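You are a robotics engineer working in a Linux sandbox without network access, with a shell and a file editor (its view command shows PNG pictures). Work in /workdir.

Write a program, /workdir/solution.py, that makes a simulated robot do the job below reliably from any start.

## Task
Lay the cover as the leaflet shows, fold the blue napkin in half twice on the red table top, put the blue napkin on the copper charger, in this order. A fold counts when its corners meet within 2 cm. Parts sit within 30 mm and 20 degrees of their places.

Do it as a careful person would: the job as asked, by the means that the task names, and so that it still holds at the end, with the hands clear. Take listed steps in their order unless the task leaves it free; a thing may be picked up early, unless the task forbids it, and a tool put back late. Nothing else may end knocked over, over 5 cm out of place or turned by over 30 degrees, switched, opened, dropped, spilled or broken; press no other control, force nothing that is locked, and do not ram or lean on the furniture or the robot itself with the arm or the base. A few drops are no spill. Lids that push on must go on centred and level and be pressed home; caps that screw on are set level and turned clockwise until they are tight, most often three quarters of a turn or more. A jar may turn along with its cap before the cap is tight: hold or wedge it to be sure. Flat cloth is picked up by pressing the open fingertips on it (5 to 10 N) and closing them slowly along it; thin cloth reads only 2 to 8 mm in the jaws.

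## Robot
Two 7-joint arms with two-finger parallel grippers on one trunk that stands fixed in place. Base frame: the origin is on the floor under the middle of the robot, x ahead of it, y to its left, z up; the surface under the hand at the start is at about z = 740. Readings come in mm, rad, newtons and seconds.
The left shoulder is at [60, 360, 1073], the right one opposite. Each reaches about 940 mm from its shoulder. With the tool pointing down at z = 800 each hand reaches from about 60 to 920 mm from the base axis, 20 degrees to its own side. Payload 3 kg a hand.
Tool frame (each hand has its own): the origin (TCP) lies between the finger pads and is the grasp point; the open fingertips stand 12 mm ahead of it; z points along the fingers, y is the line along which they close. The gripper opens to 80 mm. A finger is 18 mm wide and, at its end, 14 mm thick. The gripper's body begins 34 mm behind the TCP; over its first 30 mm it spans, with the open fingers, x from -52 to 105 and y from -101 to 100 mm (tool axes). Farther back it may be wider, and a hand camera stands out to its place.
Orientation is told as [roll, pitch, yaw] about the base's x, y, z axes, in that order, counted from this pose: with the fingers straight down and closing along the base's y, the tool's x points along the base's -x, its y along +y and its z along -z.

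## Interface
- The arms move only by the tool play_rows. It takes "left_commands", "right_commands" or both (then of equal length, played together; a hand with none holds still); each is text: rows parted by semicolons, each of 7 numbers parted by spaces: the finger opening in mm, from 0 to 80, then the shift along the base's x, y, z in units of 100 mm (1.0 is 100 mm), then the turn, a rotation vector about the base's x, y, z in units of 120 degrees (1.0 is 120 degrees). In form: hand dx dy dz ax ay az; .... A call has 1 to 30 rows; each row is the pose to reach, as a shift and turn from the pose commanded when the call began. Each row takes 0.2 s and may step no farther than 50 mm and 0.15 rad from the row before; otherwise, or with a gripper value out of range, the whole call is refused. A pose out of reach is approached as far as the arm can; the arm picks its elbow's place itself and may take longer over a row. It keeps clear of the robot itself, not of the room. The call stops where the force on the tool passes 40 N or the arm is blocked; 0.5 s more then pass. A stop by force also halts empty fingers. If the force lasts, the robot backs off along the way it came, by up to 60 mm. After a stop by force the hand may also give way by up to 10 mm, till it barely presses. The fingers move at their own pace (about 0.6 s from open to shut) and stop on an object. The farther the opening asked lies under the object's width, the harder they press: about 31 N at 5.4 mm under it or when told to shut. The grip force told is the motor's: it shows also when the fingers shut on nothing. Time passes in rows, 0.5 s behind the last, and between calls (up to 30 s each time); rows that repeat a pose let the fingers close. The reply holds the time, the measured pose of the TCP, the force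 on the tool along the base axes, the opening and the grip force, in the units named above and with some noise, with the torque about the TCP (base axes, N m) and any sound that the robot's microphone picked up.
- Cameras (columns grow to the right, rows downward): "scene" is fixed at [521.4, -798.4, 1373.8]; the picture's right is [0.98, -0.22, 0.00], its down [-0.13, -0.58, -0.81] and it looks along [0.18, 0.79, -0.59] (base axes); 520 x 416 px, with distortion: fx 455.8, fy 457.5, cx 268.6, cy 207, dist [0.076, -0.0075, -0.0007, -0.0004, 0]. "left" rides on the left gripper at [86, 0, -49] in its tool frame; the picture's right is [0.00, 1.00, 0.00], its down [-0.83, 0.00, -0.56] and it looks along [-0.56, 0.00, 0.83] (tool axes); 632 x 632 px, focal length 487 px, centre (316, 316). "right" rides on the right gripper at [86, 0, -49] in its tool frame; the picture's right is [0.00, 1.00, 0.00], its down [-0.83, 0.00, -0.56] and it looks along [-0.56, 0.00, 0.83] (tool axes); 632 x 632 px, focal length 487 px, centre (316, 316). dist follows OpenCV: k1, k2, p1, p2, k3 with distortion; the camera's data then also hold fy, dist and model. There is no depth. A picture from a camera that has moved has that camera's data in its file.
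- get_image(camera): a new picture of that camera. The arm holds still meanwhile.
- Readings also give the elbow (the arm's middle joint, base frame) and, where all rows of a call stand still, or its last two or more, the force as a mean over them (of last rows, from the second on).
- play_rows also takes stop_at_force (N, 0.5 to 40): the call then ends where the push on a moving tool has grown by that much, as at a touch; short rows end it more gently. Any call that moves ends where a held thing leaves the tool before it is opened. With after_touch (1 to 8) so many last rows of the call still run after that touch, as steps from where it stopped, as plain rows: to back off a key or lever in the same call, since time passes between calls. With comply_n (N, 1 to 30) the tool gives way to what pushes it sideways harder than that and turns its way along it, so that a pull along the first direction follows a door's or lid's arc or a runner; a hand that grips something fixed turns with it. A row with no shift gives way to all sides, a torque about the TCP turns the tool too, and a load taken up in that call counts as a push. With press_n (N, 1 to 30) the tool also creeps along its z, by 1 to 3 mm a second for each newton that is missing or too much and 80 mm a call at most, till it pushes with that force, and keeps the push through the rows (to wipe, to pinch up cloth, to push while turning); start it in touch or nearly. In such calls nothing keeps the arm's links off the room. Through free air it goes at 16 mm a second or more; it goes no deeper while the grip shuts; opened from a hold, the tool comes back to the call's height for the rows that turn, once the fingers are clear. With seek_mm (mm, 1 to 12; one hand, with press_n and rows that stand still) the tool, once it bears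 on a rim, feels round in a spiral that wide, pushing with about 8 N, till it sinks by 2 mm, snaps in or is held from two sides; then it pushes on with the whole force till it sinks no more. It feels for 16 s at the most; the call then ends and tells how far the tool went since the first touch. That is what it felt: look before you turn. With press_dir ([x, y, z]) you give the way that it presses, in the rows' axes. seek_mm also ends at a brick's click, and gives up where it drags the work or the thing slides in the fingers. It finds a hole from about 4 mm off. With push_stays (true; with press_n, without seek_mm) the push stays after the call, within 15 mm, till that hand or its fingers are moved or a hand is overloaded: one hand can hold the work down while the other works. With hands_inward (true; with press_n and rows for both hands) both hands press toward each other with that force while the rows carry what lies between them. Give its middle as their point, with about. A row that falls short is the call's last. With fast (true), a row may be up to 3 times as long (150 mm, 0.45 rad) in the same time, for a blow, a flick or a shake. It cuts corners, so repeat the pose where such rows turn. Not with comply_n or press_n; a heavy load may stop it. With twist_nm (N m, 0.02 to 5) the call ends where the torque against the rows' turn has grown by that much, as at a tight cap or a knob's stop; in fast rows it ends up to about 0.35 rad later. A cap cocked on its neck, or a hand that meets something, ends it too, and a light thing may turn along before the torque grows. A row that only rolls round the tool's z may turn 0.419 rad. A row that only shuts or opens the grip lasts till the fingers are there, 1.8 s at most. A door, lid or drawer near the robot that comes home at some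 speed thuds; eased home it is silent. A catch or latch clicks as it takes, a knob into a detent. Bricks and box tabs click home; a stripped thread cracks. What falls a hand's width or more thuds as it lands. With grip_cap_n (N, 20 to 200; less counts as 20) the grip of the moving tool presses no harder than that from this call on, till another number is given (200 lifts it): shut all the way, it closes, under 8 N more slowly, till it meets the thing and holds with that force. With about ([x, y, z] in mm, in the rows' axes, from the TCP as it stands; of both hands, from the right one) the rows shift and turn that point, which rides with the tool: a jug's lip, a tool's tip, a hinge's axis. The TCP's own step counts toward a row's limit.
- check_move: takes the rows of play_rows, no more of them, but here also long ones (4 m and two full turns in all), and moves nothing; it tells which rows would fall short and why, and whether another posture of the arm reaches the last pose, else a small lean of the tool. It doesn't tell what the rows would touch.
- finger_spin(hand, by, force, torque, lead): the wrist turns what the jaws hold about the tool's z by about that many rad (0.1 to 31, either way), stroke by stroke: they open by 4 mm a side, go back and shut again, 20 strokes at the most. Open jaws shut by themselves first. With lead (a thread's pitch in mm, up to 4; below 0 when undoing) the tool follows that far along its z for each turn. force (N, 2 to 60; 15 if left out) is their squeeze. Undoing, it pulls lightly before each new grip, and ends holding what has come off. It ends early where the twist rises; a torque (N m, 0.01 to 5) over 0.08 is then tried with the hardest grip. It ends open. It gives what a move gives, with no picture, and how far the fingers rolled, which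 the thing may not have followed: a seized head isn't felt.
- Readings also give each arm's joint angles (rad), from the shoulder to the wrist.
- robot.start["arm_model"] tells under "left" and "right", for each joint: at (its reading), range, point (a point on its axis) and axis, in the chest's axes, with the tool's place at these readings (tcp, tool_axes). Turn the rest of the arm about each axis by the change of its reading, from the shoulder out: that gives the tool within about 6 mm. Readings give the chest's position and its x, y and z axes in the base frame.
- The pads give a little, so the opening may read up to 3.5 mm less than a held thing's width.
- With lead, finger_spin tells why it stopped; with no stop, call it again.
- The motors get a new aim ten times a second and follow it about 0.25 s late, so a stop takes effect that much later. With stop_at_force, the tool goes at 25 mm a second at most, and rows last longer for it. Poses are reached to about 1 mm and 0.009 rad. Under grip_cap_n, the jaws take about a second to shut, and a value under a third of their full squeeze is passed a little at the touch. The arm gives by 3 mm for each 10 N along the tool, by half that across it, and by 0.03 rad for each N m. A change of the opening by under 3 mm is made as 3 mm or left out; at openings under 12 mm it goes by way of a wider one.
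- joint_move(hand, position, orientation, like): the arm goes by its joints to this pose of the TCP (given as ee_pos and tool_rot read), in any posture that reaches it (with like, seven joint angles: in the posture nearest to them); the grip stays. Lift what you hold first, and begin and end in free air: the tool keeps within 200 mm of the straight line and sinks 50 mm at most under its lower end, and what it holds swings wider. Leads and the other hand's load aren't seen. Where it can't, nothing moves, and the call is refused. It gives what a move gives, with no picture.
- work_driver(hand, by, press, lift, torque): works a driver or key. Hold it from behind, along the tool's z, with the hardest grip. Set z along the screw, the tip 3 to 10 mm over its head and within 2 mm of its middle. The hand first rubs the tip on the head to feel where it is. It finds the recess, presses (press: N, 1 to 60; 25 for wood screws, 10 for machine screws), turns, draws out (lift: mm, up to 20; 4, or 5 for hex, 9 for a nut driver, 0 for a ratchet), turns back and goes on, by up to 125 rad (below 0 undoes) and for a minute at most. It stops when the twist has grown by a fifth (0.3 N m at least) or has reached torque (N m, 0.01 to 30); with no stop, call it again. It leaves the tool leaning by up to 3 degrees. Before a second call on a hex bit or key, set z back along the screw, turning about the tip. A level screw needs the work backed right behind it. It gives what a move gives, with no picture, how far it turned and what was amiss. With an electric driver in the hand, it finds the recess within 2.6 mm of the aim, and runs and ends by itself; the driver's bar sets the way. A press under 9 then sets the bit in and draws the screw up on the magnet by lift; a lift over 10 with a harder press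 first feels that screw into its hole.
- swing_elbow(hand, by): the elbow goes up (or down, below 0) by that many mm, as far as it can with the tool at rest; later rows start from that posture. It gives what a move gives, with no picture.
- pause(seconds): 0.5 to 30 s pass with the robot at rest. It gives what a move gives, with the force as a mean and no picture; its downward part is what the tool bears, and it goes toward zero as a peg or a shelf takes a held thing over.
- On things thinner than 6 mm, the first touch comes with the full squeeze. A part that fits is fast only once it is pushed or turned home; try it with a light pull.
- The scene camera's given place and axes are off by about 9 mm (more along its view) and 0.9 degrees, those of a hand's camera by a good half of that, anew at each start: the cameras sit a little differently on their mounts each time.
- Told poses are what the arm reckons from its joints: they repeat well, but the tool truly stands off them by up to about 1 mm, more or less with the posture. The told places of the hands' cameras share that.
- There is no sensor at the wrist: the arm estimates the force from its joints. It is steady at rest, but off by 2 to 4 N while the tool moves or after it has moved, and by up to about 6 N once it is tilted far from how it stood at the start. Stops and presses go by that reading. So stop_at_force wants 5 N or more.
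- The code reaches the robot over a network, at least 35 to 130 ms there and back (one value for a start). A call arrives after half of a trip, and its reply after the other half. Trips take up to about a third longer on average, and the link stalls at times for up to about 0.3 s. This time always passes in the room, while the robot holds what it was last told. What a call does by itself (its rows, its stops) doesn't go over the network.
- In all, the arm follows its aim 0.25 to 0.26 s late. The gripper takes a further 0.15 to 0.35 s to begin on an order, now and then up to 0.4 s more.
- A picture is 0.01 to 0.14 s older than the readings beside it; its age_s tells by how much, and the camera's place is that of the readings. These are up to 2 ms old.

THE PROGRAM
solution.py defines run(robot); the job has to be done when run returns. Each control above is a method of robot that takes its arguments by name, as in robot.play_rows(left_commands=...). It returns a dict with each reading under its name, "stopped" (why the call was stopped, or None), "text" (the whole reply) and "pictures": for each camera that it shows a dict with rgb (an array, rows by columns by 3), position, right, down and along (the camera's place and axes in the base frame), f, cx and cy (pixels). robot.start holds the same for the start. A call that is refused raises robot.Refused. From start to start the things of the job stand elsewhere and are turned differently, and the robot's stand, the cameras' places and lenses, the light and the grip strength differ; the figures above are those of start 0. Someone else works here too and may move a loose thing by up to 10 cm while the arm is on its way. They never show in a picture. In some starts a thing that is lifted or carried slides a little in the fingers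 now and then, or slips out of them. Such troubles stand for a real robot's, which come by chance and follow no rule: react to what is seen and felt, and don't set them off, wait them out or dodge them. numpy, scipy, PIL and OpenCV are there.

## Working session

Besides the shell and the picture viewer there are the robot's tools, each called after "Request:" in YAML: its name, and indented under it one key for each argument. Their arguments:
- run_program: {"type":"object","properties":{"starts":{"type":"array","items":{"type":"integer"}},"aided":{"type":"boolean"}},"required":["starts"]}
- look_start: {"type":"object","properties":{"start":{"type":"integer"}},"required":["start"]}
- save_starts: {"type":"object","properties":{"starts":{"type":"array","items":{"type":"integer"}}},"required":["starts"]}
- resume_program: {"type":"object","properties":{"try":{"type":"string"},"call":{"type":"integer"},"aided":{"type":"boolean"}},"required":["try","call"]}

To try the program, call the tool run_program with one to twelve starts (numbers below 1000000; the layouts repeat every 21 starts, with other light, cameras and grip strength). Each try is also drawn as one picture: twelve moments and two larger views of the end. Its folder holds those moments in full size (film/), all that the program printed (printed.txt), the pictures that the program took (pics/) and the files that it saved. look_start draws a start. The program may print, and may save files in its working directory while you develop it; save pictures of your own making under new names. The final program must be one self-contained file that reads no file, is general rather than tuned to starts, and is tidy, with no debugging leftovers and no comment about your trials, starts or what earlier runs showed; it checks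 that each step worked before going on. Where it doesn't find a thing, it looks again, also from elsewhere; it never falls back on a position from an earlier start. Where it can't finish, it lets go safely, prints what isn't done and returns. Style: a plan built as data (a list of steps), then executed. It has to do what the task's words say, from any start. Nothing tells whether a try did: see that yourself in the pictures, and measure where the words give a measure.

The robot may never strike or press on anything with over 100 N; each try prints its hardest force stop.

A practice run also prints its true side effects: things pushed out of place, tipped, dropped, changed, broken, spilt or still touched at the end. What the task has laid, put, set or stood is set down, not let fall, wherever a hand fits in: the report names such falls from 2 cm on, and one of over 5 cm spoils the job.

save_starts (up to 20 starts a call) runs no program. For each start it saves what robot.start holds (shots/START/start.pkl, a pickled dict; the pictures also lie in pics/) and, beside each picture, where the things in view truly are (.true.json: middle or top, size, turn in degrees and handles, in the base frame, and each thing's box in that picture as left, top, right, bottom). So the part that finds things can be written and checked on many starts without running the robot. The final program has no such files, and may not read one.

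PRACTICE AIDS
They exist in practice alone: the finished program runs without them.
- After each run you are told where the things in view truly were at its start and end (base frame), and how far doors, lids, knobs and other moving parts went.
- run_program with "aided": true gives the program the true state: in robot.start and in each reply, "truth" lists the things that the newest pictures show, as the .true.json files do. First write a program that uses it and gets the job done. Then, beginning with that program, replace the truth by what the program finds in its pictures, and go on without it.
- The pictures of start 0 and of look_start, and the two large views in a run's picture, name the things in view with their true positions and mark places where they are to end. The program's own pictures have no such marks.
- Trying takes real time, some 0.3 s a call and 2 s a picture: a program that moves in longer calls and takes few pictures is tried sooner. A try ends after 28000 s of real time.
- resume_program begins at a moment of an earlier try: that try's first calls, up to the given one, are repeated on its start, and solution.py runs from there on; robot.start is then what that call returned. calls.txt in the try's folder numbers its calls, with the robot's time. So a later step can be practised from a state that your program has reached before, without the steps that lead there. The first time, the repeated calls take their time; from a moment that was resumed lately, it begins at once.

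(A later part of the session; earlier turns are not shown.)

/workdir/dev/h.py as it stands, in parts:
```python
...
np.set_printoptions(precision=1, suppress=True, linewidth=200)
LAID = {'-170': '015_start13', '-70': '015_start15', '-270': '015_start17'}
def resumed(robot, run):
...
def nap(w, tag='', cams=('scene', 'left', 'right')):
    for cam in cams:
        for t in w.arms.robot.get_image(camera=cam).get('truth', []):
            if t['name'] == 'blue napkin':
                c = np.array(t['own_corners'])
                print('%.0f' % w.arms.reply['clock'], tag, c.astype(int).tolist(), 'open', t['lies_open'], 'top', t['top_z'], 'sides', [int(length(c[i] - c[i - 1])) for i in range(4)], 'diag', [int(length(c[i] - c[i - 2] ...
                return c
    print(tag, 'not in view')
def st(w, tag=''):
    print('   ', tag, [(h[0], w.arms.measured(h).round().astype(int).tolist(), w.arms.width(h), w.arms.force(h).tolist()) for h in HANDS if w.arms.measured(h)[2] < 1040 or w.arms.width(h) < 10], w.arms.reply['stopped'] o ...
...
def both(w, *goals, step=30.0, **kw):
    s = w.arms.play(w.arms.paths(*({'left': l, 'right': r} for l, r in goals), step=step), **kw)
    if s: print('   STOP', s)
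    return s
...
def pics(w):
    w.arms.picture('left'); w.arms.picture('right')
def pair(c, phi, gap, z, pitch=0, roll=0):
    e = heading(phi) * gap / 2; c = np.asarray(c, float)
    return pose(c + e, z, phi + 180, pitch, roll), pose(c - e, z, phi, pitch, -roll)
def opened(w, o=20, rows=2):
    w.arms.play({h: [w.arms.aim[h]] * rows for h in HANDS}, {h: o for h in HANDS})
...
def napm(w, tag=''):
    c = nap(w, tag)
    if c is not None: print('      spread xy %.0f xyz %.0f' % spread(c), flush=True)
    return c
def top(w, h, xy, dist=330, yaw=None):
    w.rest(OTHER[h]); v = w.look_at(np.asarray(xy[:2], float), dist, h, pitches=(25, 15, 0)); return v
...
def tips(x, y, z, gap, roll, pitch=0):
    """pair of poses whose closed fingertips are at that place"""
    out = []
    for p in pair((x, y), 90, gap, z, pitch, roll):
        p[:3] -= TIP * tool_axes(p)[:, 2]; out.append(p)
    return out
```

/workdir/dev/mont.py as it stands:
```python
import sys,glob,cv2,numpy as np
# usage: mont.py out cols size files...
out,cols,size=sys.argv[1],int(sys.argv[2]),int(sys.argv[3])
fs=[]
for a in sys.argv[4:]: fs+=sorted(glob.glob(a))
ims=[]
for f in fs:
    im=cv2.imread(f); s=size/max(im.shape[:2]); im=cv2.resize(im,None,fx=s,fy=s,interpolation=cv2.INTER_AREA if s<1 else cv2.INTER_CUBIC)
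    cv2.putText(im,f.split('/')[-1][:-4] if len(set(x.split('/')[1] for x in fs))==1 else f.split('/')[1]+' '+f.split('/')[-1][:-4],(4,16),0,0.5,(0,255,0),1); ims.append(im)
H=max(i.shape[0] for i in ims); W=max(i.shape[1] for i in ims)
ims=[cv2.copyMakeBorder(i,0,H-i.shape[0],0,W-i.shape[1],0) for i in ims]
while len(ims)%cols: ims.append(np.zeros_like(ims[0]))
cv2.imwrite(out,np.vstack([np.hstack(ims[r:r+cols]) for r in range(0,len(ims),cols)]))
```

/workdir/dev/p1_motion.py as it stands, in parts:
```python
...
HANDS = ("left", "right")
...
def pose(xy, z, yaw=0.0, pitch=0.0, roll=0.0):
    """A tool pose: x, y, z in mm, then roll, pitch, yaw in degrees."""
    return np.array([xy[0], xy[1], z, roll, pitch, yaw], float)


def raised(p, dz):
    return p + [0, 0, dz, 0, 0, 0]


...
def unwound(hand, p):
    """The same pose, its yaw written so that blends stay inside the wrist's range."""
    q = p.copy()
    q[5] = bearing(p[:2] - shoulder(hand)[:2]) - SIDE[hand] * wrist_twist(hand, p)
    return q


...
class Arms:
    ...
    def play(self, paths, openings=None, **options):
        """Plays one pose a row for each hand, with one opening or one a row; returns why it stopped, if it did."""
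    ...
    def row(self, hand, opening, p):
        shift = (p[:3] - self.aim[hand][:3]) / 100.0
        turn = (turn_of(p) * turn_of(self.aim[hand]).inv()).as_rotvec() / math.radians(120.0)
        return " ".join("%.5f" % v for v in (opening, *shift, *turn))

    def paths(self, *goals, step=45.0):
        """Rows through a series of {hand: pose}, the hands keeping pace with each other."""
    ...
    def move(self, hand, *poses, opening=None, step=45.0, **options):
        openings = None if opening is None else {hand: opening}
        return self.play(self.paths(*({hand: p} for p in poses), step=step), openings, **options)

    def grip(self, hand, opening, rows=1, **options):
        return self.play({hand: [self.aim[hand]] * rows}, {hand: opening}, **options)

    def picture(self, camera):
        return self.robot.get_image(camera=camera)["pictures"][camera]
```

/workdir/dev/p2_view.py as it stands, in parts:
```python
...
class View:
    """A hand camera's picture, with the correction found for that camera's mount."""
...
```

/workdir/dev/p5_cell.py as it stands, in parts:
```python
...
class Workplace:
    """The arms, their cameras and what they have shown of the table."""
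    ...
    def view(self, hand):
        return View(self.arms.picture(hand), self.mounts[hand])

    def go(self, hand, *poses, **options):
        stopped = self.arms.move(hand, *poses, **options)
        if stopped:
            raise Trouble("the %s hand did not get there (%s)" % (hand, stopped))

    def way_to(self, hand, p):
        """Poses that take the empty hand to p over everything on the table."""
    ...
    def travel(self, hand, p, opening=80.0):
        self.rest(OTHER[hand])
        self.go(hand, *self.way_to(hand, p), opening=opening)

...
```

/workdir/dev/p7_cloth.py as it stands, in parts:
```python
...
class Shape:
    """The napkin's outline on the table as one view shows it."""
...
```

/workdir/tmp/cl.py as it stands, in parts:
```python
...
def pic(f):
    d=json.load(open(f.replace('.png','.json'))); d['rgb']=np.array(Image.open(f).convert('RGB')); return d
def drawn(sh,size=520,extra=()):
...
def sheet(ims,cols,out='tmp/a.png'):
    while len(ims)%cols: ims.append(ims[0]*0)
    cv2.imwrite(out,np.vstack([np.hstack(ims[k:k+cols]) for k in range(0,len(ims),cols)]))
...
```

View /workdir/tmp/a.png

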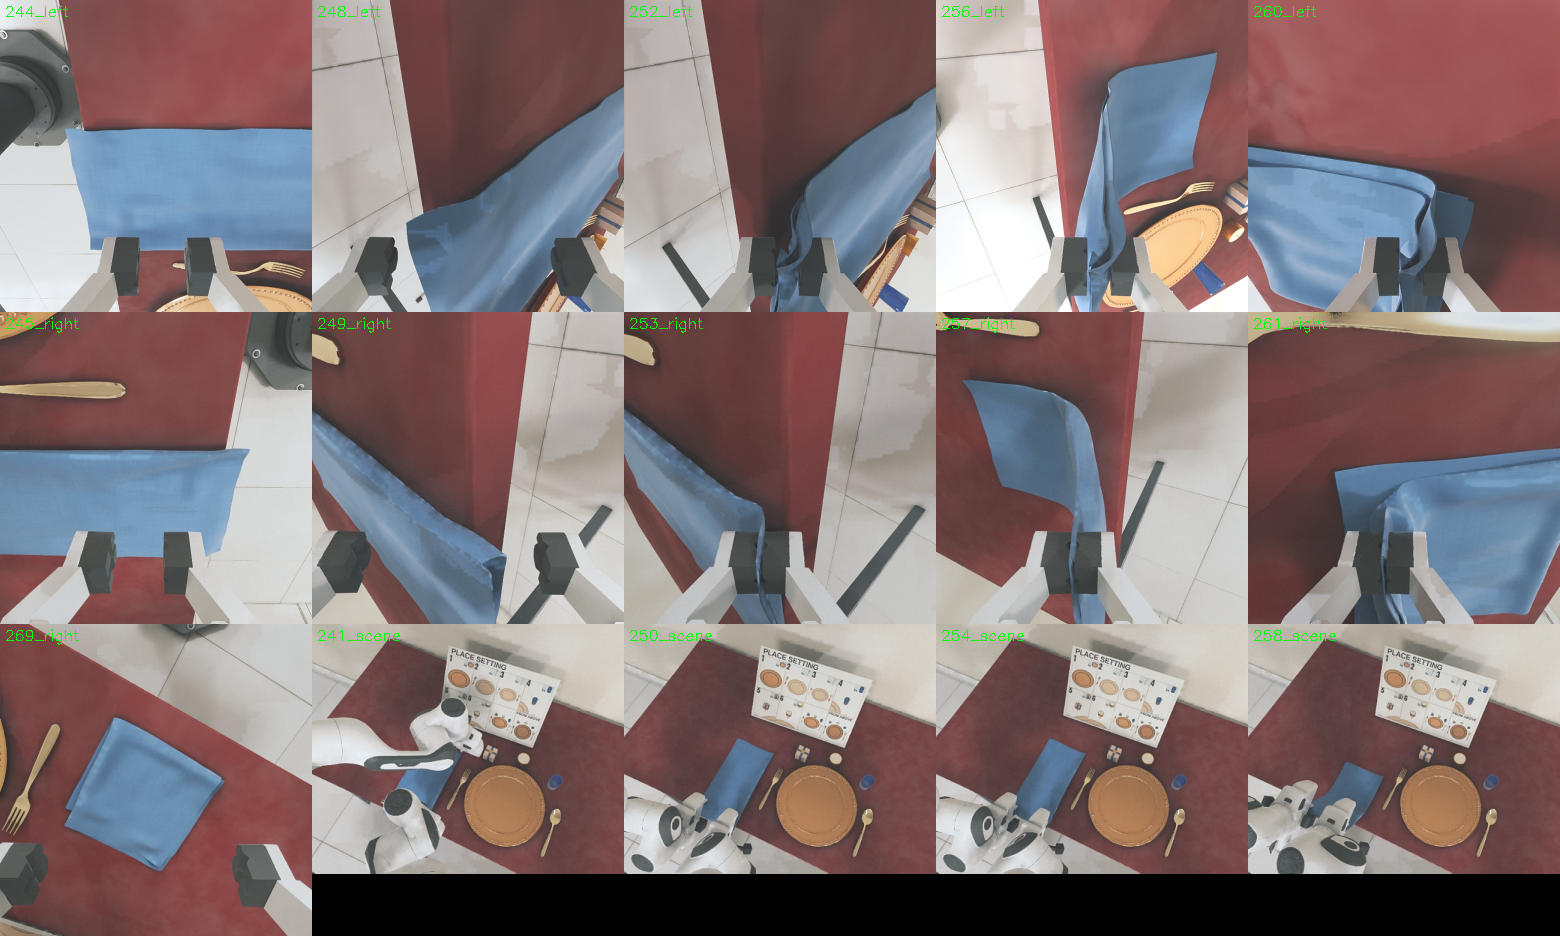

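```bash
cd /workdir && tail -8 runs/041_start13/calls.txt; cat > dev/e10.py <<'EOF'


def run(robot):
    w = resumed(robot, '015_start13'); g = w.arms; h = 'right'
    c = napm(w, 'start')
    v = w.view(h); sh = Shape(v, 746)
    o = sh.outline; y = o[:, 1].mean(); xe = o[np.abs(o[:, 1] - y) < 10][:, 0].min(); print('edge', xe, y)
    O, IN, roll = 44, 26, 6
    p = unwound(h, pose((xe + IN - O / 2, y), 762, 90, 0, -roll))
    w.go(h, *w.way_to(h, raised(p, 45)), opening=O); g.picture(h)
    g.move(h, p, step=20); g.grip(h, O, rows=4, press_n=7); g.picture(h); st(w)
    p = g.aim[h]; os_ = [*range(O - 4, 11, -4), 4, 0]
    g.play({h: [p + [(O - max(o, 6)) / 2, 0, 0, 0, 0, 0] for o in os_]}, {h: os_[:-2] + [0, 0]}, press_n=7); g.picture(h); st(w); napm(w, 'gripped')
    p = g.aim[h]
    g.move(h, p + [5, 0, 40, 0, 0, 0], step=10); g.picture(h); st(w)
    g.move(h, p + [40, 0, 120, 0, 0, 0], pose((p[0] + 70, y), 940, 90), step=20); g.picture(h); napm(w, 'hang'); st(w)
    C = w.table.charger
    g.move(h, pose((640, y - 100), 940, 90), pose(C + (85, 0), 940, 90), step=25); napm(w, 'over')
    g.move(h, *[pose(C + (x, 0), z, 90, 0, r) for x, z, r in ((85, 905, 0), (35, 870, -5), (-35, 800, -15), (-60, 778, -20), (-68, 772, -20))], step=12); g.picture(h); napm(w, 'laid')
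    g.grip(h, 30, rows=2); g.move(h, g.aim[h] + [-20, 0, 20, 0, 0, 0], g.aim[h] + [-25, 0, 70, 0, 0, 0], step=10); napm(w, 'released')
    top(w, h, C)
EOF
./mk.sh p1_motion.py p2_view.py p3_parts.py p4_table.py p5_cell.py p6_cover.py p7_cloth.py h.py e10.py
```

```text
223 366.4 s get_image
224 367.7 s play_rows
225 367.8 s get_image
226 369.9 s play_rows
227 370.0 s get_image
228 374.3 s play_rows
229 377.7 s play_rows
230 377.8 s get_image
1309 ../solution.py
```

Request:
resume_program:
  try: "runs/041_start13"
  call: 230
  aided: true

```text
start 13: the program ran to its end; ended at 407 s after 25 calls; force stops 0; side effects: none; picture: runs/042_start13/film.png
truly, at the start (base frame, mm): dessert fork middle [850.0, 287.0, 746.0], turned -96.0 degrees; dessert spoon middle [761.0, 247.0, 747.0], turned -101.0 degrees; blue shot glass middle [680.0, 106.0, 774.0], turned -60.0 degrees; pink favour box middle [670.0, -462.0, 761.0], turned -80.0 degrees; gold tea light middle [842.0, -21.0, 755.0], turned -86.0 degrees; blue napkin middle [588.0, 220.0, 758.0], its own corners [[619.0, 304.0, 742.0], [673.0, 174.0, 741.0], [638.0, 104.0, 741.0], [505.0, 228.0, 741.0]], 29% lying open; red table top top [810.0, 0.0, 740.0], turned -90.0 degrees; cover charger top [650.0, -170.0, 745.0], turned -90.0 degrees; copper charger middle [650.0, -170.0, 747.0], turned -90.0 degrees
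truly, at the end (base frame, mm): dessert fork middle [630.0, 12.0, 746.0], turned -2.0 degrees; dessert spoon middle [625.0, -359.0, 747.0], turned 0.0 degrees; blue shot glass middle [796.0, -312.0, 774.0], turned -151.0 degrees; pink favour box middle [809.0, -44.0, 761.0], turned -91.0 degrees; gold tea light middle [843.0, -173.0, 755.0], turned -86.0 degrees; blue napkin middle [666.0, -176.0, 758.0], its own corners [[754.0, -139.0, 751.0], [675.0, -129.0, 745.0], [738.0, -102.0, 752.0], [740.0, -133.0, 747.0]], 23% lying open; cover charger top [650.0, -170.0, 745.0], turned -90.0 degrees; copper charger middle [650.0, -170.0, 747.0], turned -90.0 degrees; leaflet middle [996.0, 26.0, 873.0], turned -86.0 degrees
378 start [[650, 236, 741], [653, 231, 741], [668, 236, 748], [680, 243, 741]] open 0.29 top 757.0 sides [30, 5, 17, 15] diag [19, 29]
      spread xy 31 xyz 31
edge 494.0 159.05114671443735
     [('r', [499, 160, 755, -5, 0, 90], 43.7, [-2.2, -4.1, 7.5])] 
     [('r', [519, 160, 753, -6, 0, 90], 1.8, [-2.4, 0.3, 4.5])] 
386 gripped [[660, 237, 741], [663, 233, 741], [671, 239, 749], [690, 245, 741]] open 0.27 top 757.0 sides [31, 5, 12, 21] diag [13, 29]
      spread xy 31 xyz 31
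     [('r', [524, 160, 792, -6, 0, 90], 1.8, [0.8, 1.1, -0.7])] 
390 hang [[601, 199, 754], [579, 218, 767], [587, 217, 770], [628, 205, 741]] open 0.09 top 940.0 sides [30, 31, 8, 51] diag [27, 56]
      spread xy 51 xyz 57
     [('r', [589, 159, 940, 0, 0, 90], 1.8, [0.8, 0.9, 2.5])] 
394 over [[749, -136, 752], [706, -118, 768], [734, -114, 770], [746, -131, 746]] open 0.09 top 941.0 sides [8, 49, 28, 31] diag [32, 47]
      spread xy 47 xyz 49
399 laid [[754, -138, 751], [675, -129, 746], [737, -103, 752], [740, -133, 746]] open 0.23 top 780.0 sides [15, 79, 67, 30] diag [38, 65]
      spread xy 80 xyz 80
403 released [[754, -139, 751], [675, -129, 745], [738, -102, 752], [740, -133, 747]] open 0.23 top 780.0 sides [15, 79, 68, 31] diag [40, 65]
      spread xy 80 xyz 80
```

```bash
cd /workdir && python3 dev/mont.py tmp/a.png 4 390 'runs/042_start13/pics/*right.png' $(ls runs/042_start13/pics/*scene.png | tail -4 | head -3)
```

```text
(no output)
```

View /workdir/tmp/a.png

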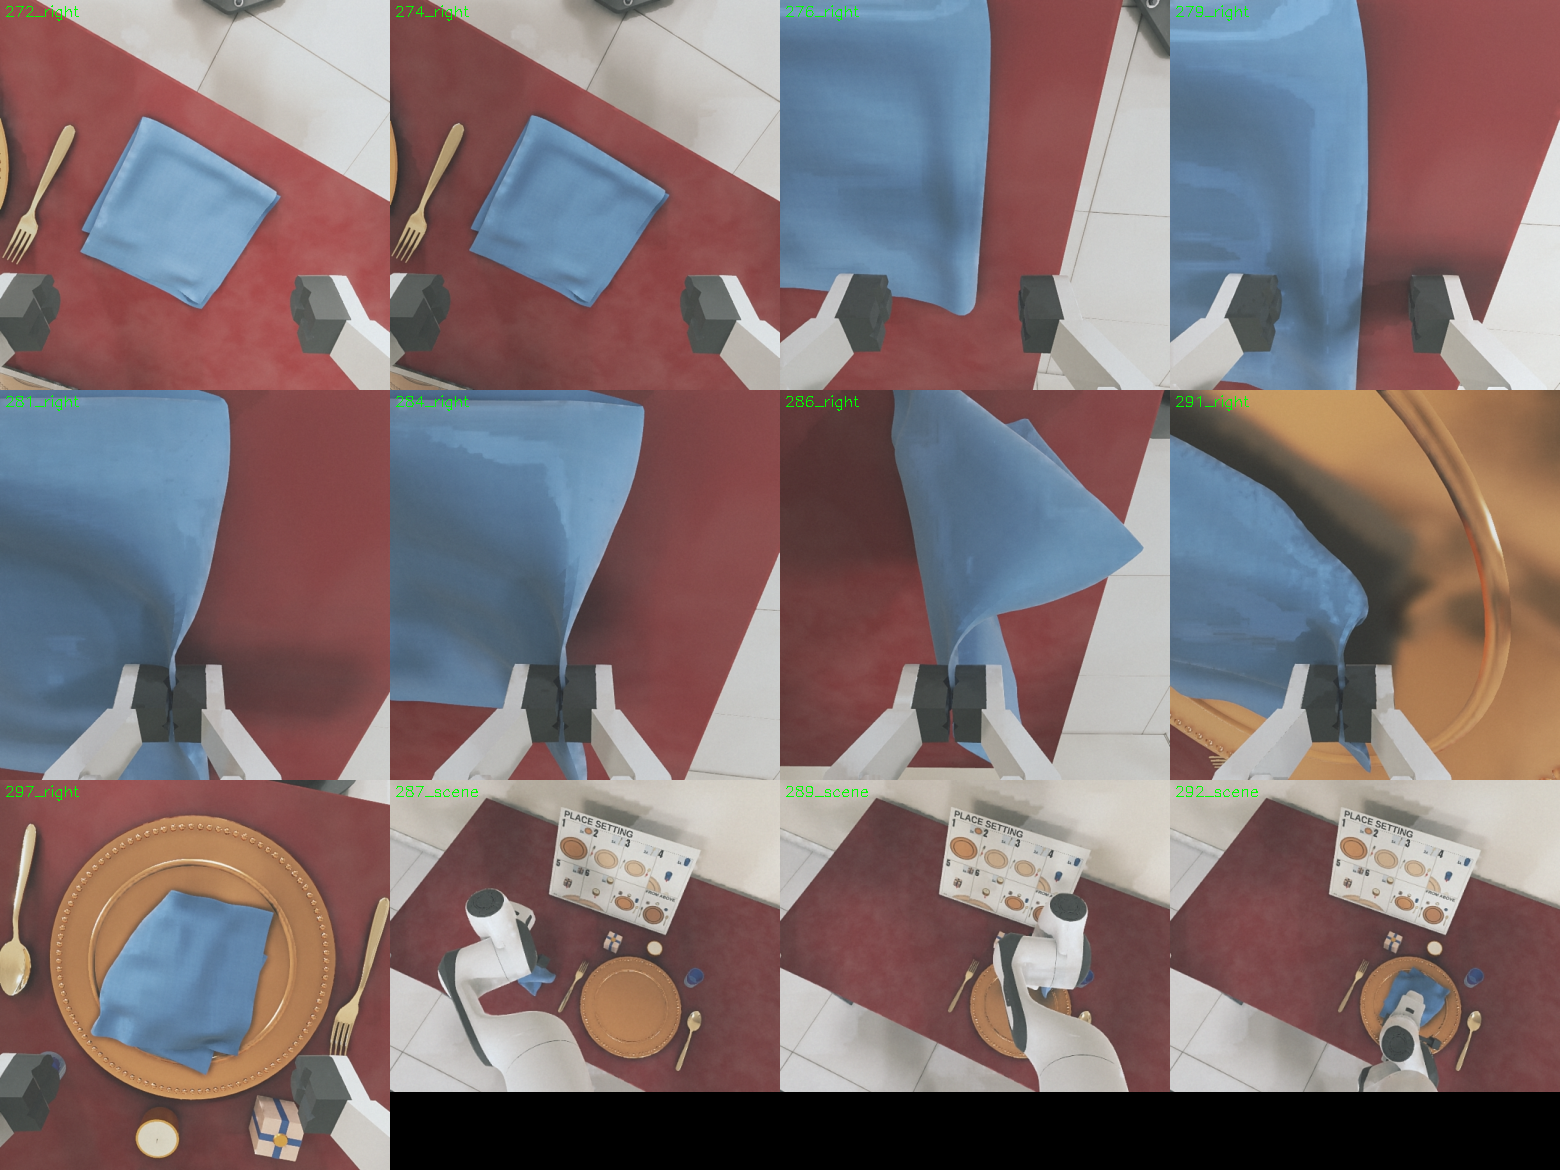

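```bash
cd /workdir && sed -n '196,214p' runs/041_start13/calls.txt; cat >> dev/h.py <<'EOF'
def low_tip(x, y, z, gap, roll, o):
    """pair of poses with the lower fingers' inner tip corners at that place"""
    r = math.radians(roll)
    return tips(x + o / 2 * math.cos(r), y, z + o / 2 * math.sin(r), gap, roll)
def face(w, y, gap, roll=45, x=453, top=750):
    g = w.arms; O = 70; z0 = 760 - O * math.sin(math.radians(roll))
    D = lambda p: dict(zip(HANDS, p))
    g.play(g.paths(D(low_tip(x - 45, y, z0 + 50, gap, roll, O)), D(low_tip(x - 35, y, z0, gap, roll, O))), {h: O for h in HANDS})
    both(w, low_tip(x, y, z0, gap, roll, O), low_tip(x, y, top, gap, roll, O), step=10); pics(w); nap(w, 'raised')
    os_ = [*range(O - 6, 11, -6), 0]
    P = [low_tip(x, y, top, gap, roll, max(o, 4)) for o in os_]
    g.play({h: [unwound(h, p[i]) for p in P] for i, h in enumerate(HANDS)}, {h: os_ for h in HANDS}); st(w); pics(w); nap(w, 'gripped')
EOF
cat > dev/e10.py <<'EOF'


def run(robot):
    w = resumed(robot, '015_start13'); g = w.arms
    y = 140; gap = 128
    face(w, y, gap)
    both(w, tips(440, y, 800, gap, 40), tips(410, y, 950, gap, 25), tips(400, y, 1070, gap, 15), step=20); st(w); pics(w); nap(w, 'lifted')
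    both(w, tips(400, y, 900, gap, 15), tips(460, y, 860, gap, 0), tips(600, y, 860, gap, 0), tips(660, y, 870, gap, 0), step=15); st(w); pics(w); c = nap(w, 'drawn')
    xf = c[:2, 0].mean(); y += c[:2, 1].mean() - c[2:, 1].mean()
    xm = xf + 160; R = 130
    both(w, *[tips(xm - R * math.sin(math.radians(a)), y, 748 + R * math.cos(math.radians(a)), gap, a * 0.5) for a in (0, 20, 40, 60, 75, 85)], step=12); st(w); pics(w); napm(w, 'over')
    opened(w, 22); napm(w, 'opened')
    both(w, [g.aim[h] + [-30, 0, 25, 0, 0, 0] for h in HANDS], [g.aim[h] + [-30, 0, 70, 0, 0, 0] for h in HANDS], step=10); c = napm(w, 'fold 2')
    top(w, 'left', (560, y))
EOF
./mk.sh p1_motion.py p2_view.py p3_parts.py p4_table.py p5_cell.py p6_cover.py p7_cloth.py h.py e10.py
```

```text
196 323.3 s play_rows
197 325.9 s play_rows
198 330.6 s play_rows
199 334.9 s play_rows
200 336.3 s play_rows
201 338.0 s play_rows
202 338.1 s get_image
203 341.4 s play_rows
204 342.4 s play_rows
205 342.4 s get_image
206 342.5 s get_image
207 345.2 s play_rows
208 346.3 s play_rows
209 346.3 s get_image
210 346.4 s get_image
211 346.4 s get_image
212 354.2 s play_rows
213 354.2 s get_image
214 354.2 s get_image
1314 ../solution.py
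```

Request:
resume_program:
  try: "runs/041_start13"
  call: 204
  aided: true

```text
start 13: the program ran to its end; ended at 382 s after 29 calls; force stops 0; side effects: none; picture: runs/043_start13/film.png
truly, at the start (base frame, mm): dessert fork middle [850.0, 287.0, 746.0], turned -96.0 degrees; dessert spoon middle [761.0, 247.0, 747.0], turned -101.0 degrees; blue shot glass middle [680.0, 106.0, 774.0], turned -60.0 degrees; pink favour box middle [670.0, -462.0, 761.0], turned -80.0 degrees; gold tea light middle [842.0, -21.0, 755.0], turned -86.0 degrees; blue napkin middle [588.0, 220.0, 758.0], its own corners [[619.0, 304.0, 742.0], [673.0, 174.0, 741.0], [638.0, 104.0, 741.0], [505.0, 228.0, 741.0]], 29% lying open; red table top top [810.0, 0.0, 740.0], turned -90.0 degrees; cover charger top [650.0, -170.0, 745.0], turned -90.0 degrees; copper charger middle [650.0, -170.0, 747.0], turned -90.0 degrees
truly, at the end (base frame, mm): dessert fork middle [630.0, 12.0, 746.0], turned -2.0 degrees; dessert spoon middle [625.0, -359.0, 747.0], turned 0.0 degrees; blue shot glass middle [796.0, -312.0, 774.0], turned -151.0 degrees; pink favour box middle [809.0, -44.0, 761.0], turned -91.0 degrees; gold tea light middle [843.0, -173.0, 755.0], turned -86.0 degrees; blue napkin middle [501.0, 156.0, 739.0], its own corners [[447.0, 235.0, 699.0], [439.0, 228.0, 697.0], [437.0, 231.0, 738.0], [437.0, 239.0, 742.0]], 23% lying open; red table top top [810.0, 0.0, 740.0], turned -90.0 degrees; cover charger top [650.0, -170.0, 745.0], turned -90.0 degrees; copper charger middle [650.0, -170.0, 747.0], turned -90.0 degrees
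347 raised [[765, 230, 744], [769, 224, 741], [441, 218, 764], [438, 225, 770]] open 0.49 top 775.0 sides [328, 7, 328, 9] diag [324, 332]
     [('l', [446, 204, 760, 45, 0, -90], 2.3, [1.2, 0.0, -0.8]), ('r', [445, 76, 761, -45, 0, 90], 2.3, [2.5, -3.0, -1.0])] 
350 gripped [[765, 230, 744], [769, 224, 741], [443, 219, 763], [439, 223, 772]] open 0.49 top 772.0 sides [327, 7, 326, 10] diag [322, 331]
     [('l', [397, 204, 1083, 15, 0, -90], 2.3, [-0.3, 0.1, -0.3]), ('r', [396, 76, 1082, -15, 0, 90], 2.3, [1.6, -0.2, 0.3])] 
354 lifted [[413, 230, 761], [406, 218, 752], [396, 219, 1087], [398, 224, 1095]] open 0.04 top 1095.0 sides [334, 16, 335, 9] diag [326, 343]
     [('l', [659, 204, 882, 0, 0, -90], 2.3, [-1.1, -0.7, -1.0]), ('r', [659, 76, 882, 0, 0, 90], 2.3, [1.3, -0.2, -1.6])] 
363 drawn [[443, 237, 702], [435, 230, 702], [660, 219, 888], [664, 224, 895]] open 0.35 top 895.0 sides [293, 10, 292, 9] diag [286, 299]
     [('l', [462, 215, 769, 42, 0, -90], 2.3, [0.1, 1.0, -0.6]), ('r', [461, 88, 770, -42, 0, 90], 2.3, [3.6, -1.6, 0.6])] 
368 over [[447, 235, 700], [439, 229, 698], [458, 231, 772], [455, 235, 781]] open 0.23 top 781.0 sides [81, 10, 76, 10] diag [72, 84]
      spread xy 19 xyz 85
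370 opened [[445, 235, 700], [438, 229, 699], [448, 229, 769], [445, 234, 775]] open 0.23 top 779.0 sides [75, 9, 70, 8] diag [69, 76]
      spread xy 10 xyz 76
372 fold 2 [[447, 235, 699], [439, 228, 697], [437, 231, 738], [437, 239, 742]] open 0.23 top 756.0 sides [44, 10, 41, 8] diag [40, 46]
      spread xy 11 xyz 46
```

```bash
cd /workdir && sed -n '204,218p' runs/043_start13/calls.txt; cat > dev/e10.py <<'EOF'


def run(robot):
    w = resumed(robot, '015_start13'); g = w.arms
    g.opening = {h: 0.0 for h in HANDS}
    y = 140; gap = 128
    both(w, tips(420, y, 1045, gap, 20), tips(520, y, 1030, gap, 15), tips(602, y, 992, gap, 15), tips(645, y, 920, gap, 15), step=15); st(w); pics(w); c = nap(w, 'drawn')
    xf = c[:2, 0].mean(); y += c[:2, 1].mean() - 224
    xm = xf + 160; R = 128
    both(w, *[tips(xm - R * math.sin(math.radians(a)), y, 748 + R * math.cos(math.radians(a)), gap, 15 + a * 0.3) for a in (10, 25, 40, 60, 75, 85)], step=12); st(w); pics(w); napm(w, 'over')
    opened(w, 22)
    both(w, [g.aim[h] + [-30, 0, 25, 0, 0, 0] for h in HANDS], [g.aim[h] + [-30, 0, 70, 0, 0, 0] for h in HANDS], step=10); c = napm(w, 'fold 2')
    v = top(w, 'left', (560, y)); o = Shape(v, 746).outline; y = (o[:, 1].min() + o[:, 1].max()) / 2; xe = o[np.abs(o[:, 1] - y) < 50][:, 0].max(); d = c[:, 0].mean() - 433
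    print('edge', xe, y, d)
    p = pose((xe + 9 + 12, y), 753.5, 0)
    w.travel('left', raised(p, 50), 80); g.move('left', p, step=15); g.move('left', p - [12 + d, 0, 0, 0, 0, 0], step=5); g.picture('left'); g.move('left', g.aim['left'] + [10, 0, 0, 0, 0, 0], g.aim['left'] + [10, 0, 100, 0, 0, 0], step=20)
    c = napm(w, 'pushed')
    y = c[:, 1].mean() - 82
    both(w, pair((500, y), 90, 300, 900), pair((480, y), 90, 160, 860, 0, 20))
    face(w, y, gap)
    both(w, tips(455, y, 790, gap, 40), tips(490, y, 870, gap, 30), tips(520, y, 935, gap, 25), step=15); st(w); pics(w); napm(w, 'hang')
    C = w.table.charger
    both(w, tips(600, C[1] + 100, 935, gap, 30), tips(C[0] + 95, C[1], 935, gap, 35), step=25)
    both(w, *[tips(C[0] + x, C[1], z, gap, r) for x, z, r in ((95, 893, 35), (55, 875, 35), (0, 825, 32), (-35, 780, 28), (-47, 762, 27))], step=12); st(w); pics(w); napm(w, 'laid')
    opened(w, 22)
    both(w, [g.aim[h] + [-25, 0, 25, 0, 0, 0] for h in HANDS], [g.aim[h] + [-25, 0, 90, 0, 0, 0] for h in HANDS], step=10); c = napm(w, 'released')
    top(w, 'right', C)
EOF
./mk.sh p1_motion.py p2_view.py p3_parts.py p4_table.py p5_cell.py p6_cover.py p7_cloth.py h.py e10.py
```

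```text
204 342.4 s play_rows
205 345.1 s play_rows
206 347.2 s play_rows
207 347.2 s get_image
208 347.3 s get_image
209 347.4 s get_image
210 349.9 s play_rows
211 350.0 s get_image
212 350.0 s get_image
213 350.1 s get_image
214 354.3 s play_rows
215 354.3 s get_image
216 354.4 s get_image
217 354.4 s get_image
218 362.1 s play_rows
1327 ../solution.py
```

Request:
resume_program:
  try: "runs/043_start13"
  call: 214
  aided: true

```text
start 13: the program ran to its end; ended at 426 s after 45 calls; force stops 0; side effects: none; picture: runs/044_start13/film.png
truly, at the start (base frame, mm): dessert fork middle [850.0, 287.0, 746.0], turned -96.0 degrees; dessert spoon middle [761.0, 247.0, 747.0], turned -101.0 degrees; blue shot glass middle [680.0, 106.0, 774.0], turned -60.0 degrees; pink favour box middle [670.0, -462.0, 761.0], turned -80.0 degrees; gold tea light middle [842.0, -21.0, 755.0], turned -86.0 degrees; blue napkin middle [588.0, 220.0, 758.0], its own corners [[619.0, 304.0, 742.0], [673.0, 174.0, 741.0], [638.0, 104.0, 741.0], [505.0, 228.0, 741.0]], 29% lying open; red table top top [810.0, 0.0, 740.0], turned -90.0 degrees; cover charger top [650.0, -170.0, 745.0], turned -90.0 degrees; copper charger middle [650.0, -170.0, 747.0], turned -90.0 degrees
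truly, at the end (base frame, mm): dessert fork middle [630.0, 12.0, 746.0], turned -2.0 degrees; dessert spoon middle [625.0, -359.0, 747.0], turned 0.0 degrees; blue shot glass middle [796.0, -312.0, 774.0], turned -151.0 degrees; pink favour box middle [809.0, -44.0, 761.0], turned -91.0 degrees; gold tea light middle [843.0, -173.0, 755.0], turned -86.0 degrees; blue napkin middle [657.0, -165.0, 748.0], its own corners [[577.0, -86.0, 747.0], [569.0, -96.0, 747.0], [577.0, -92.0, 749.0], [578.0, -84.0, 750.0]], 27% lying open; red table top top [810.0, 0.0, 740.0], turned -90.0 degrees; cover charger top [650.0, -170.0, 745.0], turned -90.0 degrees; copper charger middle [650.0, -170.0, 747.0], turned -90.0 degrees; leaflet middle [996.0, 26.0, 873.0], turned -86.0 degrees
     [('l', [642, 203, 931, 15, 0, -90], 2.3, [0.2, 0.4, -0.4]), ('r', [642, 76, 932, -15, 0, 90], 2.3, [2.4, -1.7, -0.3])] 
360 drawn [[497, 235, 741], [487, 225, 741], [640, 219, 936], [642, 223, 944]] open 0.26 top 944.0 sides [249, 14, 247, 9] diag [242, 255]
     [('l', [516, 210, 768, 40, 0, -90], 2.3, [0.2, -0.3, -1.0]), ('r', [517, 82, 768, -41, 0, 90], 2.3, [0.1, -2.1, -0.3])] 
365 over [[496, 233, 741], [487, 224, 741], [513, 225, 771], [511, 230, 779]] open 0.26 top 779.0 sides [40, 12, 39, 9] diag [35, 45]
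      spread xy 26 xyz 45
369 fold 2 [[493, 233, 741], [483, 223, 741], [494, 227, 743], [494, 236, 744]] open 0.27 top 760.0 sides [4, 14, 11, 9] diag [6, 17]
      spread xy 17 xyz 17
edge 658.401523930103 148.0 58.0
387 pushed [[441, 231, 740], [432, 221, 739], [442, 224, 742], [442, 233, 743]] open 0.27 top 759.0 sides [3, 13, 10, 9] diag [7, 16]
      spread xy 16 xyz 16
396 raised [[445, 229, 758], [439, 219, 765], [446, 223, 760], [447, 232, 762]] open 0.26 top 776.0 sides [5, 13, 9, 9] diag [6, 15]
     [('l', [446, 209, 760, 45, 0, -90], 3.2, [1.2, 0.3, 1.5]), ('r', [446, 82, 761, -45, 0, 90], 3.0, [2.3, -1.2, 0.8])] 
398 gripped [[446, 228, 760], [439, 217, 767], [445, 222, 762], [446, 230, 766]] open 0.25 top 767.0 sides [6, 14, 9, 9] diag [6, 14]
     [('l', [514, 209, 945, 25, 0, -90], 3.0, [0.5, -0.4, -1.4]), ('r', [515, 81, 946, -25, 0, 90], 3.0, [1.5, -0.8, -0.9])] 
402 hang [[514, 228, 946], [510, 218, 955], [514, 223, 948], [517, 231, 951]] open 0.05 top 955.0 sides [6, 14, 9, 9] diag [5, 15]
      spread xy 15 xyz 15
     [('l', [597, -107, 773, 27, 0, -90], 3.0, [0.8, 0.0, 0.3]), ('r', [597, -234, 773, -27, 0, 90], 3.0, [3.3, -0.6, 2.2])] 
412 laid [[596, -88, 773], [592, -98, 782], [596, -93, 775], [599, -85, 778]] open 0.24 top 782.0 sides [6, 14, 9, 9] diag [5, 15]
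      spread xy 15 xyz 15
416 released [[577, -86, 747], [569, -96, 747], [577, -92, 749], [578, -84, 750]] open 0.27 top 761.0 sides [3, 12, 9, 8] diag [6, 15]
      spread xy 15 xyz 15
```

```bash
cd /workdir && python3 dev/mont.py tmp/a.png 5 312 'runs/044_start13/pics/*left.png' 'runs/044_start13/pics/*right.png'
```

```text
(no output)
```

View /workdir/tmp/a.png

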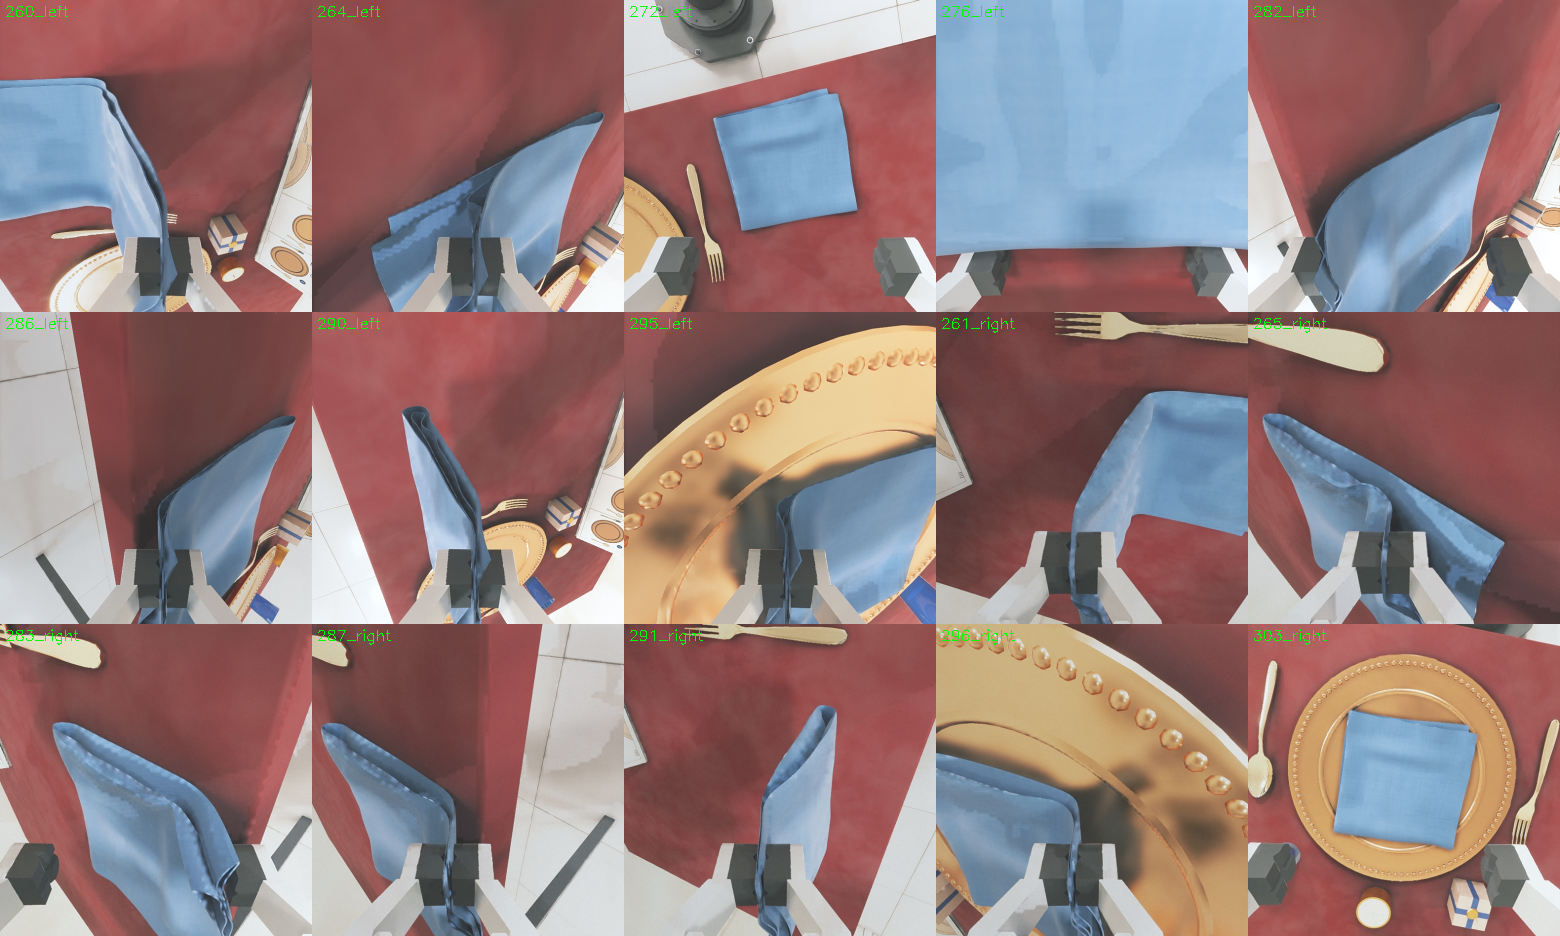

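```bash
cd /workdir; sed -n '/^def run/,$p' runs/025_start13/solution.py; cat runs/025_start13/printed.txt; python3 tmp/cl.py 3 'runs/025_start13/pics/*left.png' 'runs/025_start13/pics/*right.png'
```

```text
def run(robot):
    w = resumed(robot, '015_start13'); g = w.arms
    drag(w, 'left', np.array([673., 174]) + 13 * heading(172), 172, (730, 170), (765, 215, 200))
    if not hem(w, 'left', 1, 194, 1): return
    g.move('left', pose((700, 310), 800, 250)); st(w)
    if not hem(w, 'right', 2, 116, -1): return
    both(w, (pose((680, 350), 880, 260), pose((620, 120), 860, 90)), (pose((540, 380), 1070, 270), pose((540, 120), 1070, 90)))
    st(w); nap(w, 'up')
    both(w, (pose((540, 387), 1070, 270), pose((540, 113), 1070, 90)))
    st(w); nap(w, 'up')
    both(w, (pose((420, 387), 1070, 270), pose((420, 113), 1070, 90)), (pose((420, 387), 900, 270), pose((420, 113), 900, 90)))
    st(w); nap(w, 'hang')
    both(w, (pose((480, 387), 830, 270), pose((480, 113), 830, 90)), (pose((620, 387), 820, 270), pose((620, 113), 820, 90)), step=20)
    st(w); nap(w, 'half')
    both(w, (pose((760, 387), 820, 270, 0, 20), pose((760, 113), 820, 90, 0, -20)), step=20)
    st(w); nap(w, 'laid'); g.picture('left'); g.picture('right')
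    dragged [('l', [765, 214, 753, 0, 0, -160], 0.0, [-1.1, -2.6, 7.6])] 
    corners [([632, 75], 125, 87, [40, 55], 0.01), ([776, 215], -165, 90, [30, 75], 0.03)]
    pinched [('l', [749, 215, 753, 0, 0, -120], 2.3, [-1.2, -0.7, 8.0])] 
   hem left 0 2.3 [ 18.   8. -21.]
     [('l', [701, 309, 799, 0, 0, -110], 2.3, [0.4, 0.3, -0.9])] 
    corners [([538, 97], 37, 100, [16, 75], 0.12), ([630, 76], 124, 85, [75, 75], 0.01)]
    pinched [('l', [701, 309, 800, 0, 0, -110], 2.3, [0.2, -0.5, -0.1]), ('r', [610, 95, 753, 0, 0, 80], 2.1, [0.2, -0.5, 8.5])] 
   hem right 0 2.1 [  2. -17. -21.]
     [('l', [540, 379, 1070, 0, 0, -90], 2.3, [0.1, -1.0, -0.9]), ('r', [539, 120, 1071, 0, 0, 90], 2.1, [-0.2, 1.0, 0.8])] 
289 up [[497, 417, 770], [540, 396, 1044], [544, 104, 1050], [538, 123, 773]] open 0.19 top 1071.0 sides [296, 278, 292, 277] diag [422, 384]
     [('l', [540, 386, 1070, 0, 0, -90], 2.3, [0.2, -1.5, -0.8]), ('r', [540, 114, 1071, 0, 0, 90], 2.1, [0.7, 2.6, -0.3])] 
290 up [[512, 415, 767], [540, 403, 1044], [546, 97, 1050], [556, 114, 774]] open 0.13 top 1071.0 sides [304, 278, 306, 276] diag [427, 395]
     [('l', [421, 386, 900, 0, 0, -90], 2.3, [0.1, -0.1, -0.4]), ('r', [420, 113, 901, 0, 0, 90], 2.1, [1.9, 1.2, -0.4])] 
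293 hang [[412, 420, 595], [421, 403, 874], [426, 98, 879], [416, 108, 602]] open 0.13 top 901.0 sides [312, 279, 305, 277] diag [429, 401]
     [('l', [620, 386, 821, 0, 0, -90], 2.3, [-0.7, 0.1, -0.5]), ('r', [620, 113, 821, 0, 0, 90], 2.1, [-0.3, 1.2, 0.7])] 
296 half [[435, 428, 633], [620, 403, 794], [622, 98, 797], [460, 113, 634]] open 0.57 top 822.0 sides [315, 246, 305, 230] diag [413, 367]
     [('l', [760, 387, 820, 20, 0, -90], 2.3, [0.4, 0.3, -0.1]), ('r', [760, 113, 821, -20, 0, 90], 1.8, [1.7, -0.3, -0.3])] 
298 laid [[493, 435, 742], [772, 404, 797], [771, 99, 798], [486, 107, 745]] open 0.87 top 821.0 sides [328, 286, 305, 289] diag [439, 415]
```

View /workdir/tmp/a.png

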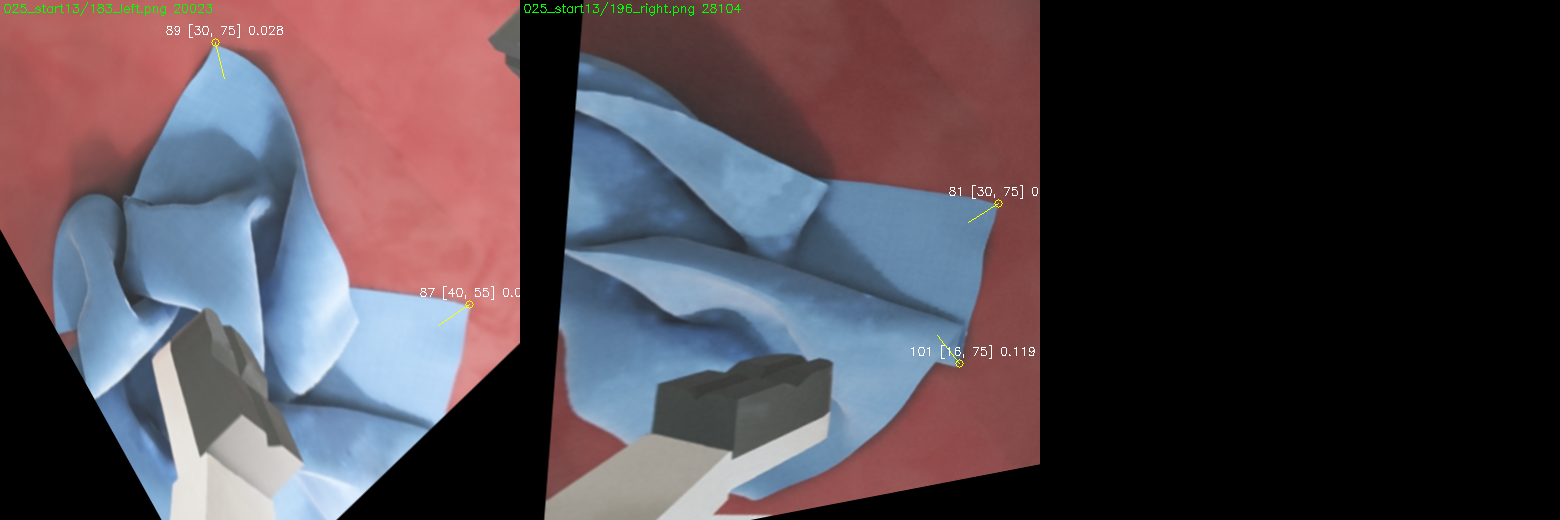

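```bash
cd /workdir && cat > tmp/heap.py <<'EOF'
import sys; sys.argv=sys.argv[:1]
exec(open('tmp/cl.py').read())
ims=[]
for r in ['014_start11','014_start3','015_start13','015_start15','015_start17','010_start18']:
    n=0
    for f in sorted(glob.glob('runs/%s/pics/*left.png'%r)):
        try: sh=Shape(View(pic(f)))
        except Trouble: continue
        if sh.area<20000 or not sh.whole: continue
        im=drawn(sh,520); cv2.putText(im,f[5:].replace('/pics','')+' %d'%sh.area,(3,12),0,0.4,(0,255,0),1); ims.append(im); n+=1
        if n==1: break
sheet(ims,3)
EOF
python3 tmp/heap.py
```

```text
(no output)
```

View /workdir/tmp/a.png

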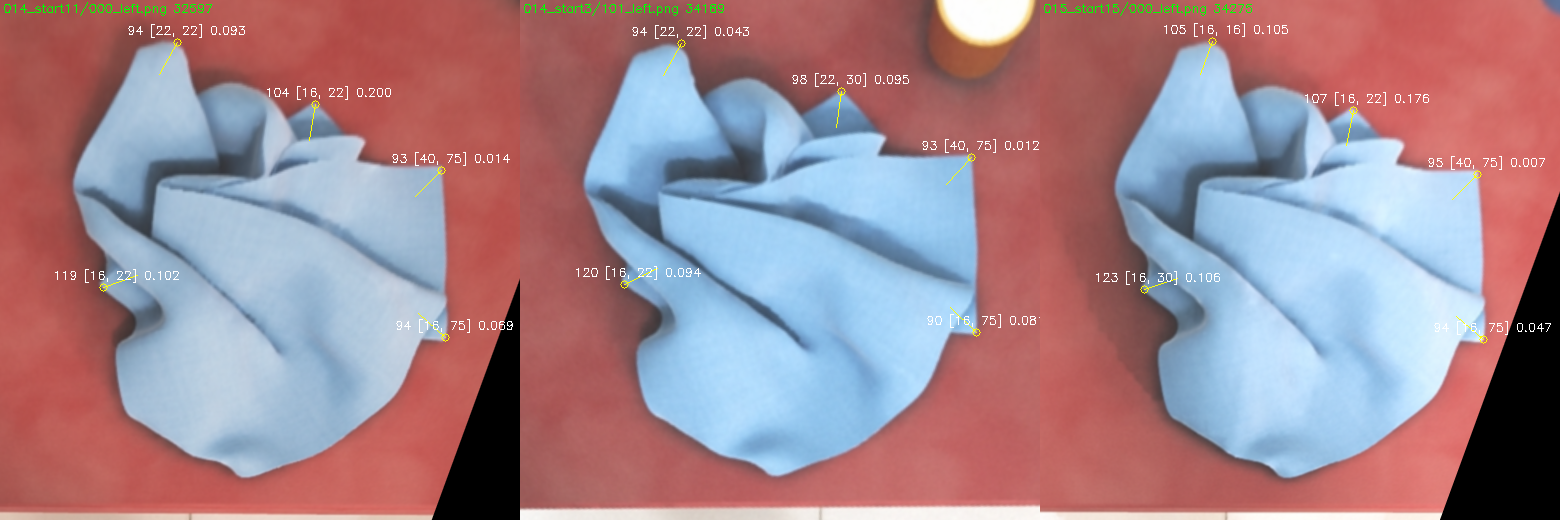

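```bash
cd /workdir && cat > dev/e12.py <<'EOF'

def run(robot):
    w = Workplace(robot); g = w.arms
    print([j['range'] for j in robot.start['arm_model']['left']['joints']] if 'joints' in robot.start['arm_model']['left'] else robot.start['arm_model']['left'])
    D = lambda p: dict(zip(HANDS, p))
    def ok(*goals):
        P = g.paths(*goals, step=90)
        P = {h: [P[h][i] for i in np.unique(np.linspace(0, len(P[h]) - 1, 20).astype(int))] for h in P}
        t = robot.check_move(**{h + '_commands': '; '.join(g.row(h, 30, p) for p in P[h]) for h in P})['text']
        return 'M' if 'other arm' in t else 'S' if 'stretched' in t else 'x' if 'short by' in t else '.'
    g.play(g.paths(D(pair((500, 150), 90, 400, 900))))
    for pitch in (-15, 0, 15):
        for roll in (30, 35, 40, 45, 55):
            print('left pitch', pitch, 'roll', roll, ' '.join('%d:%s' % (y, ok({'left': pose((470, y), 880, 270)}, {'left': pose((420, y), 790, 270, pitch, roll)}, {'left': pose((470, y), 745, 270, pitch, roll)}, {'left': pose((445, y), 765, 270, pitch, roll)}, {'left': pose((410, y), 1050, 270, pitch, 20)})) for y in range(160, 560, 40)), flush=True)
    print(g.reply['left_joint angles'], g.reply['left_elbow'])
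    g.move('left', pose((470, 400), 880, 270), pose((420, 400), 790, 270, 0, 30)); print(g.reply['left_joint angles'], g.reply['left_elbow'])
    for r in (35, 40, 45, 50):
        print(g.move('left', pose((420, 400), 790, 270, 0, r)), g.reply['left_joint angles'], g.reply['left_elbow'])
EOF
./mk.sh p1_motion.py p2_view.py p3_parts.py p4_table.py p5_cell.py p6_cover.py p7_cloth.py h.py e12.py
```

```text
1318 ../solution.py
```

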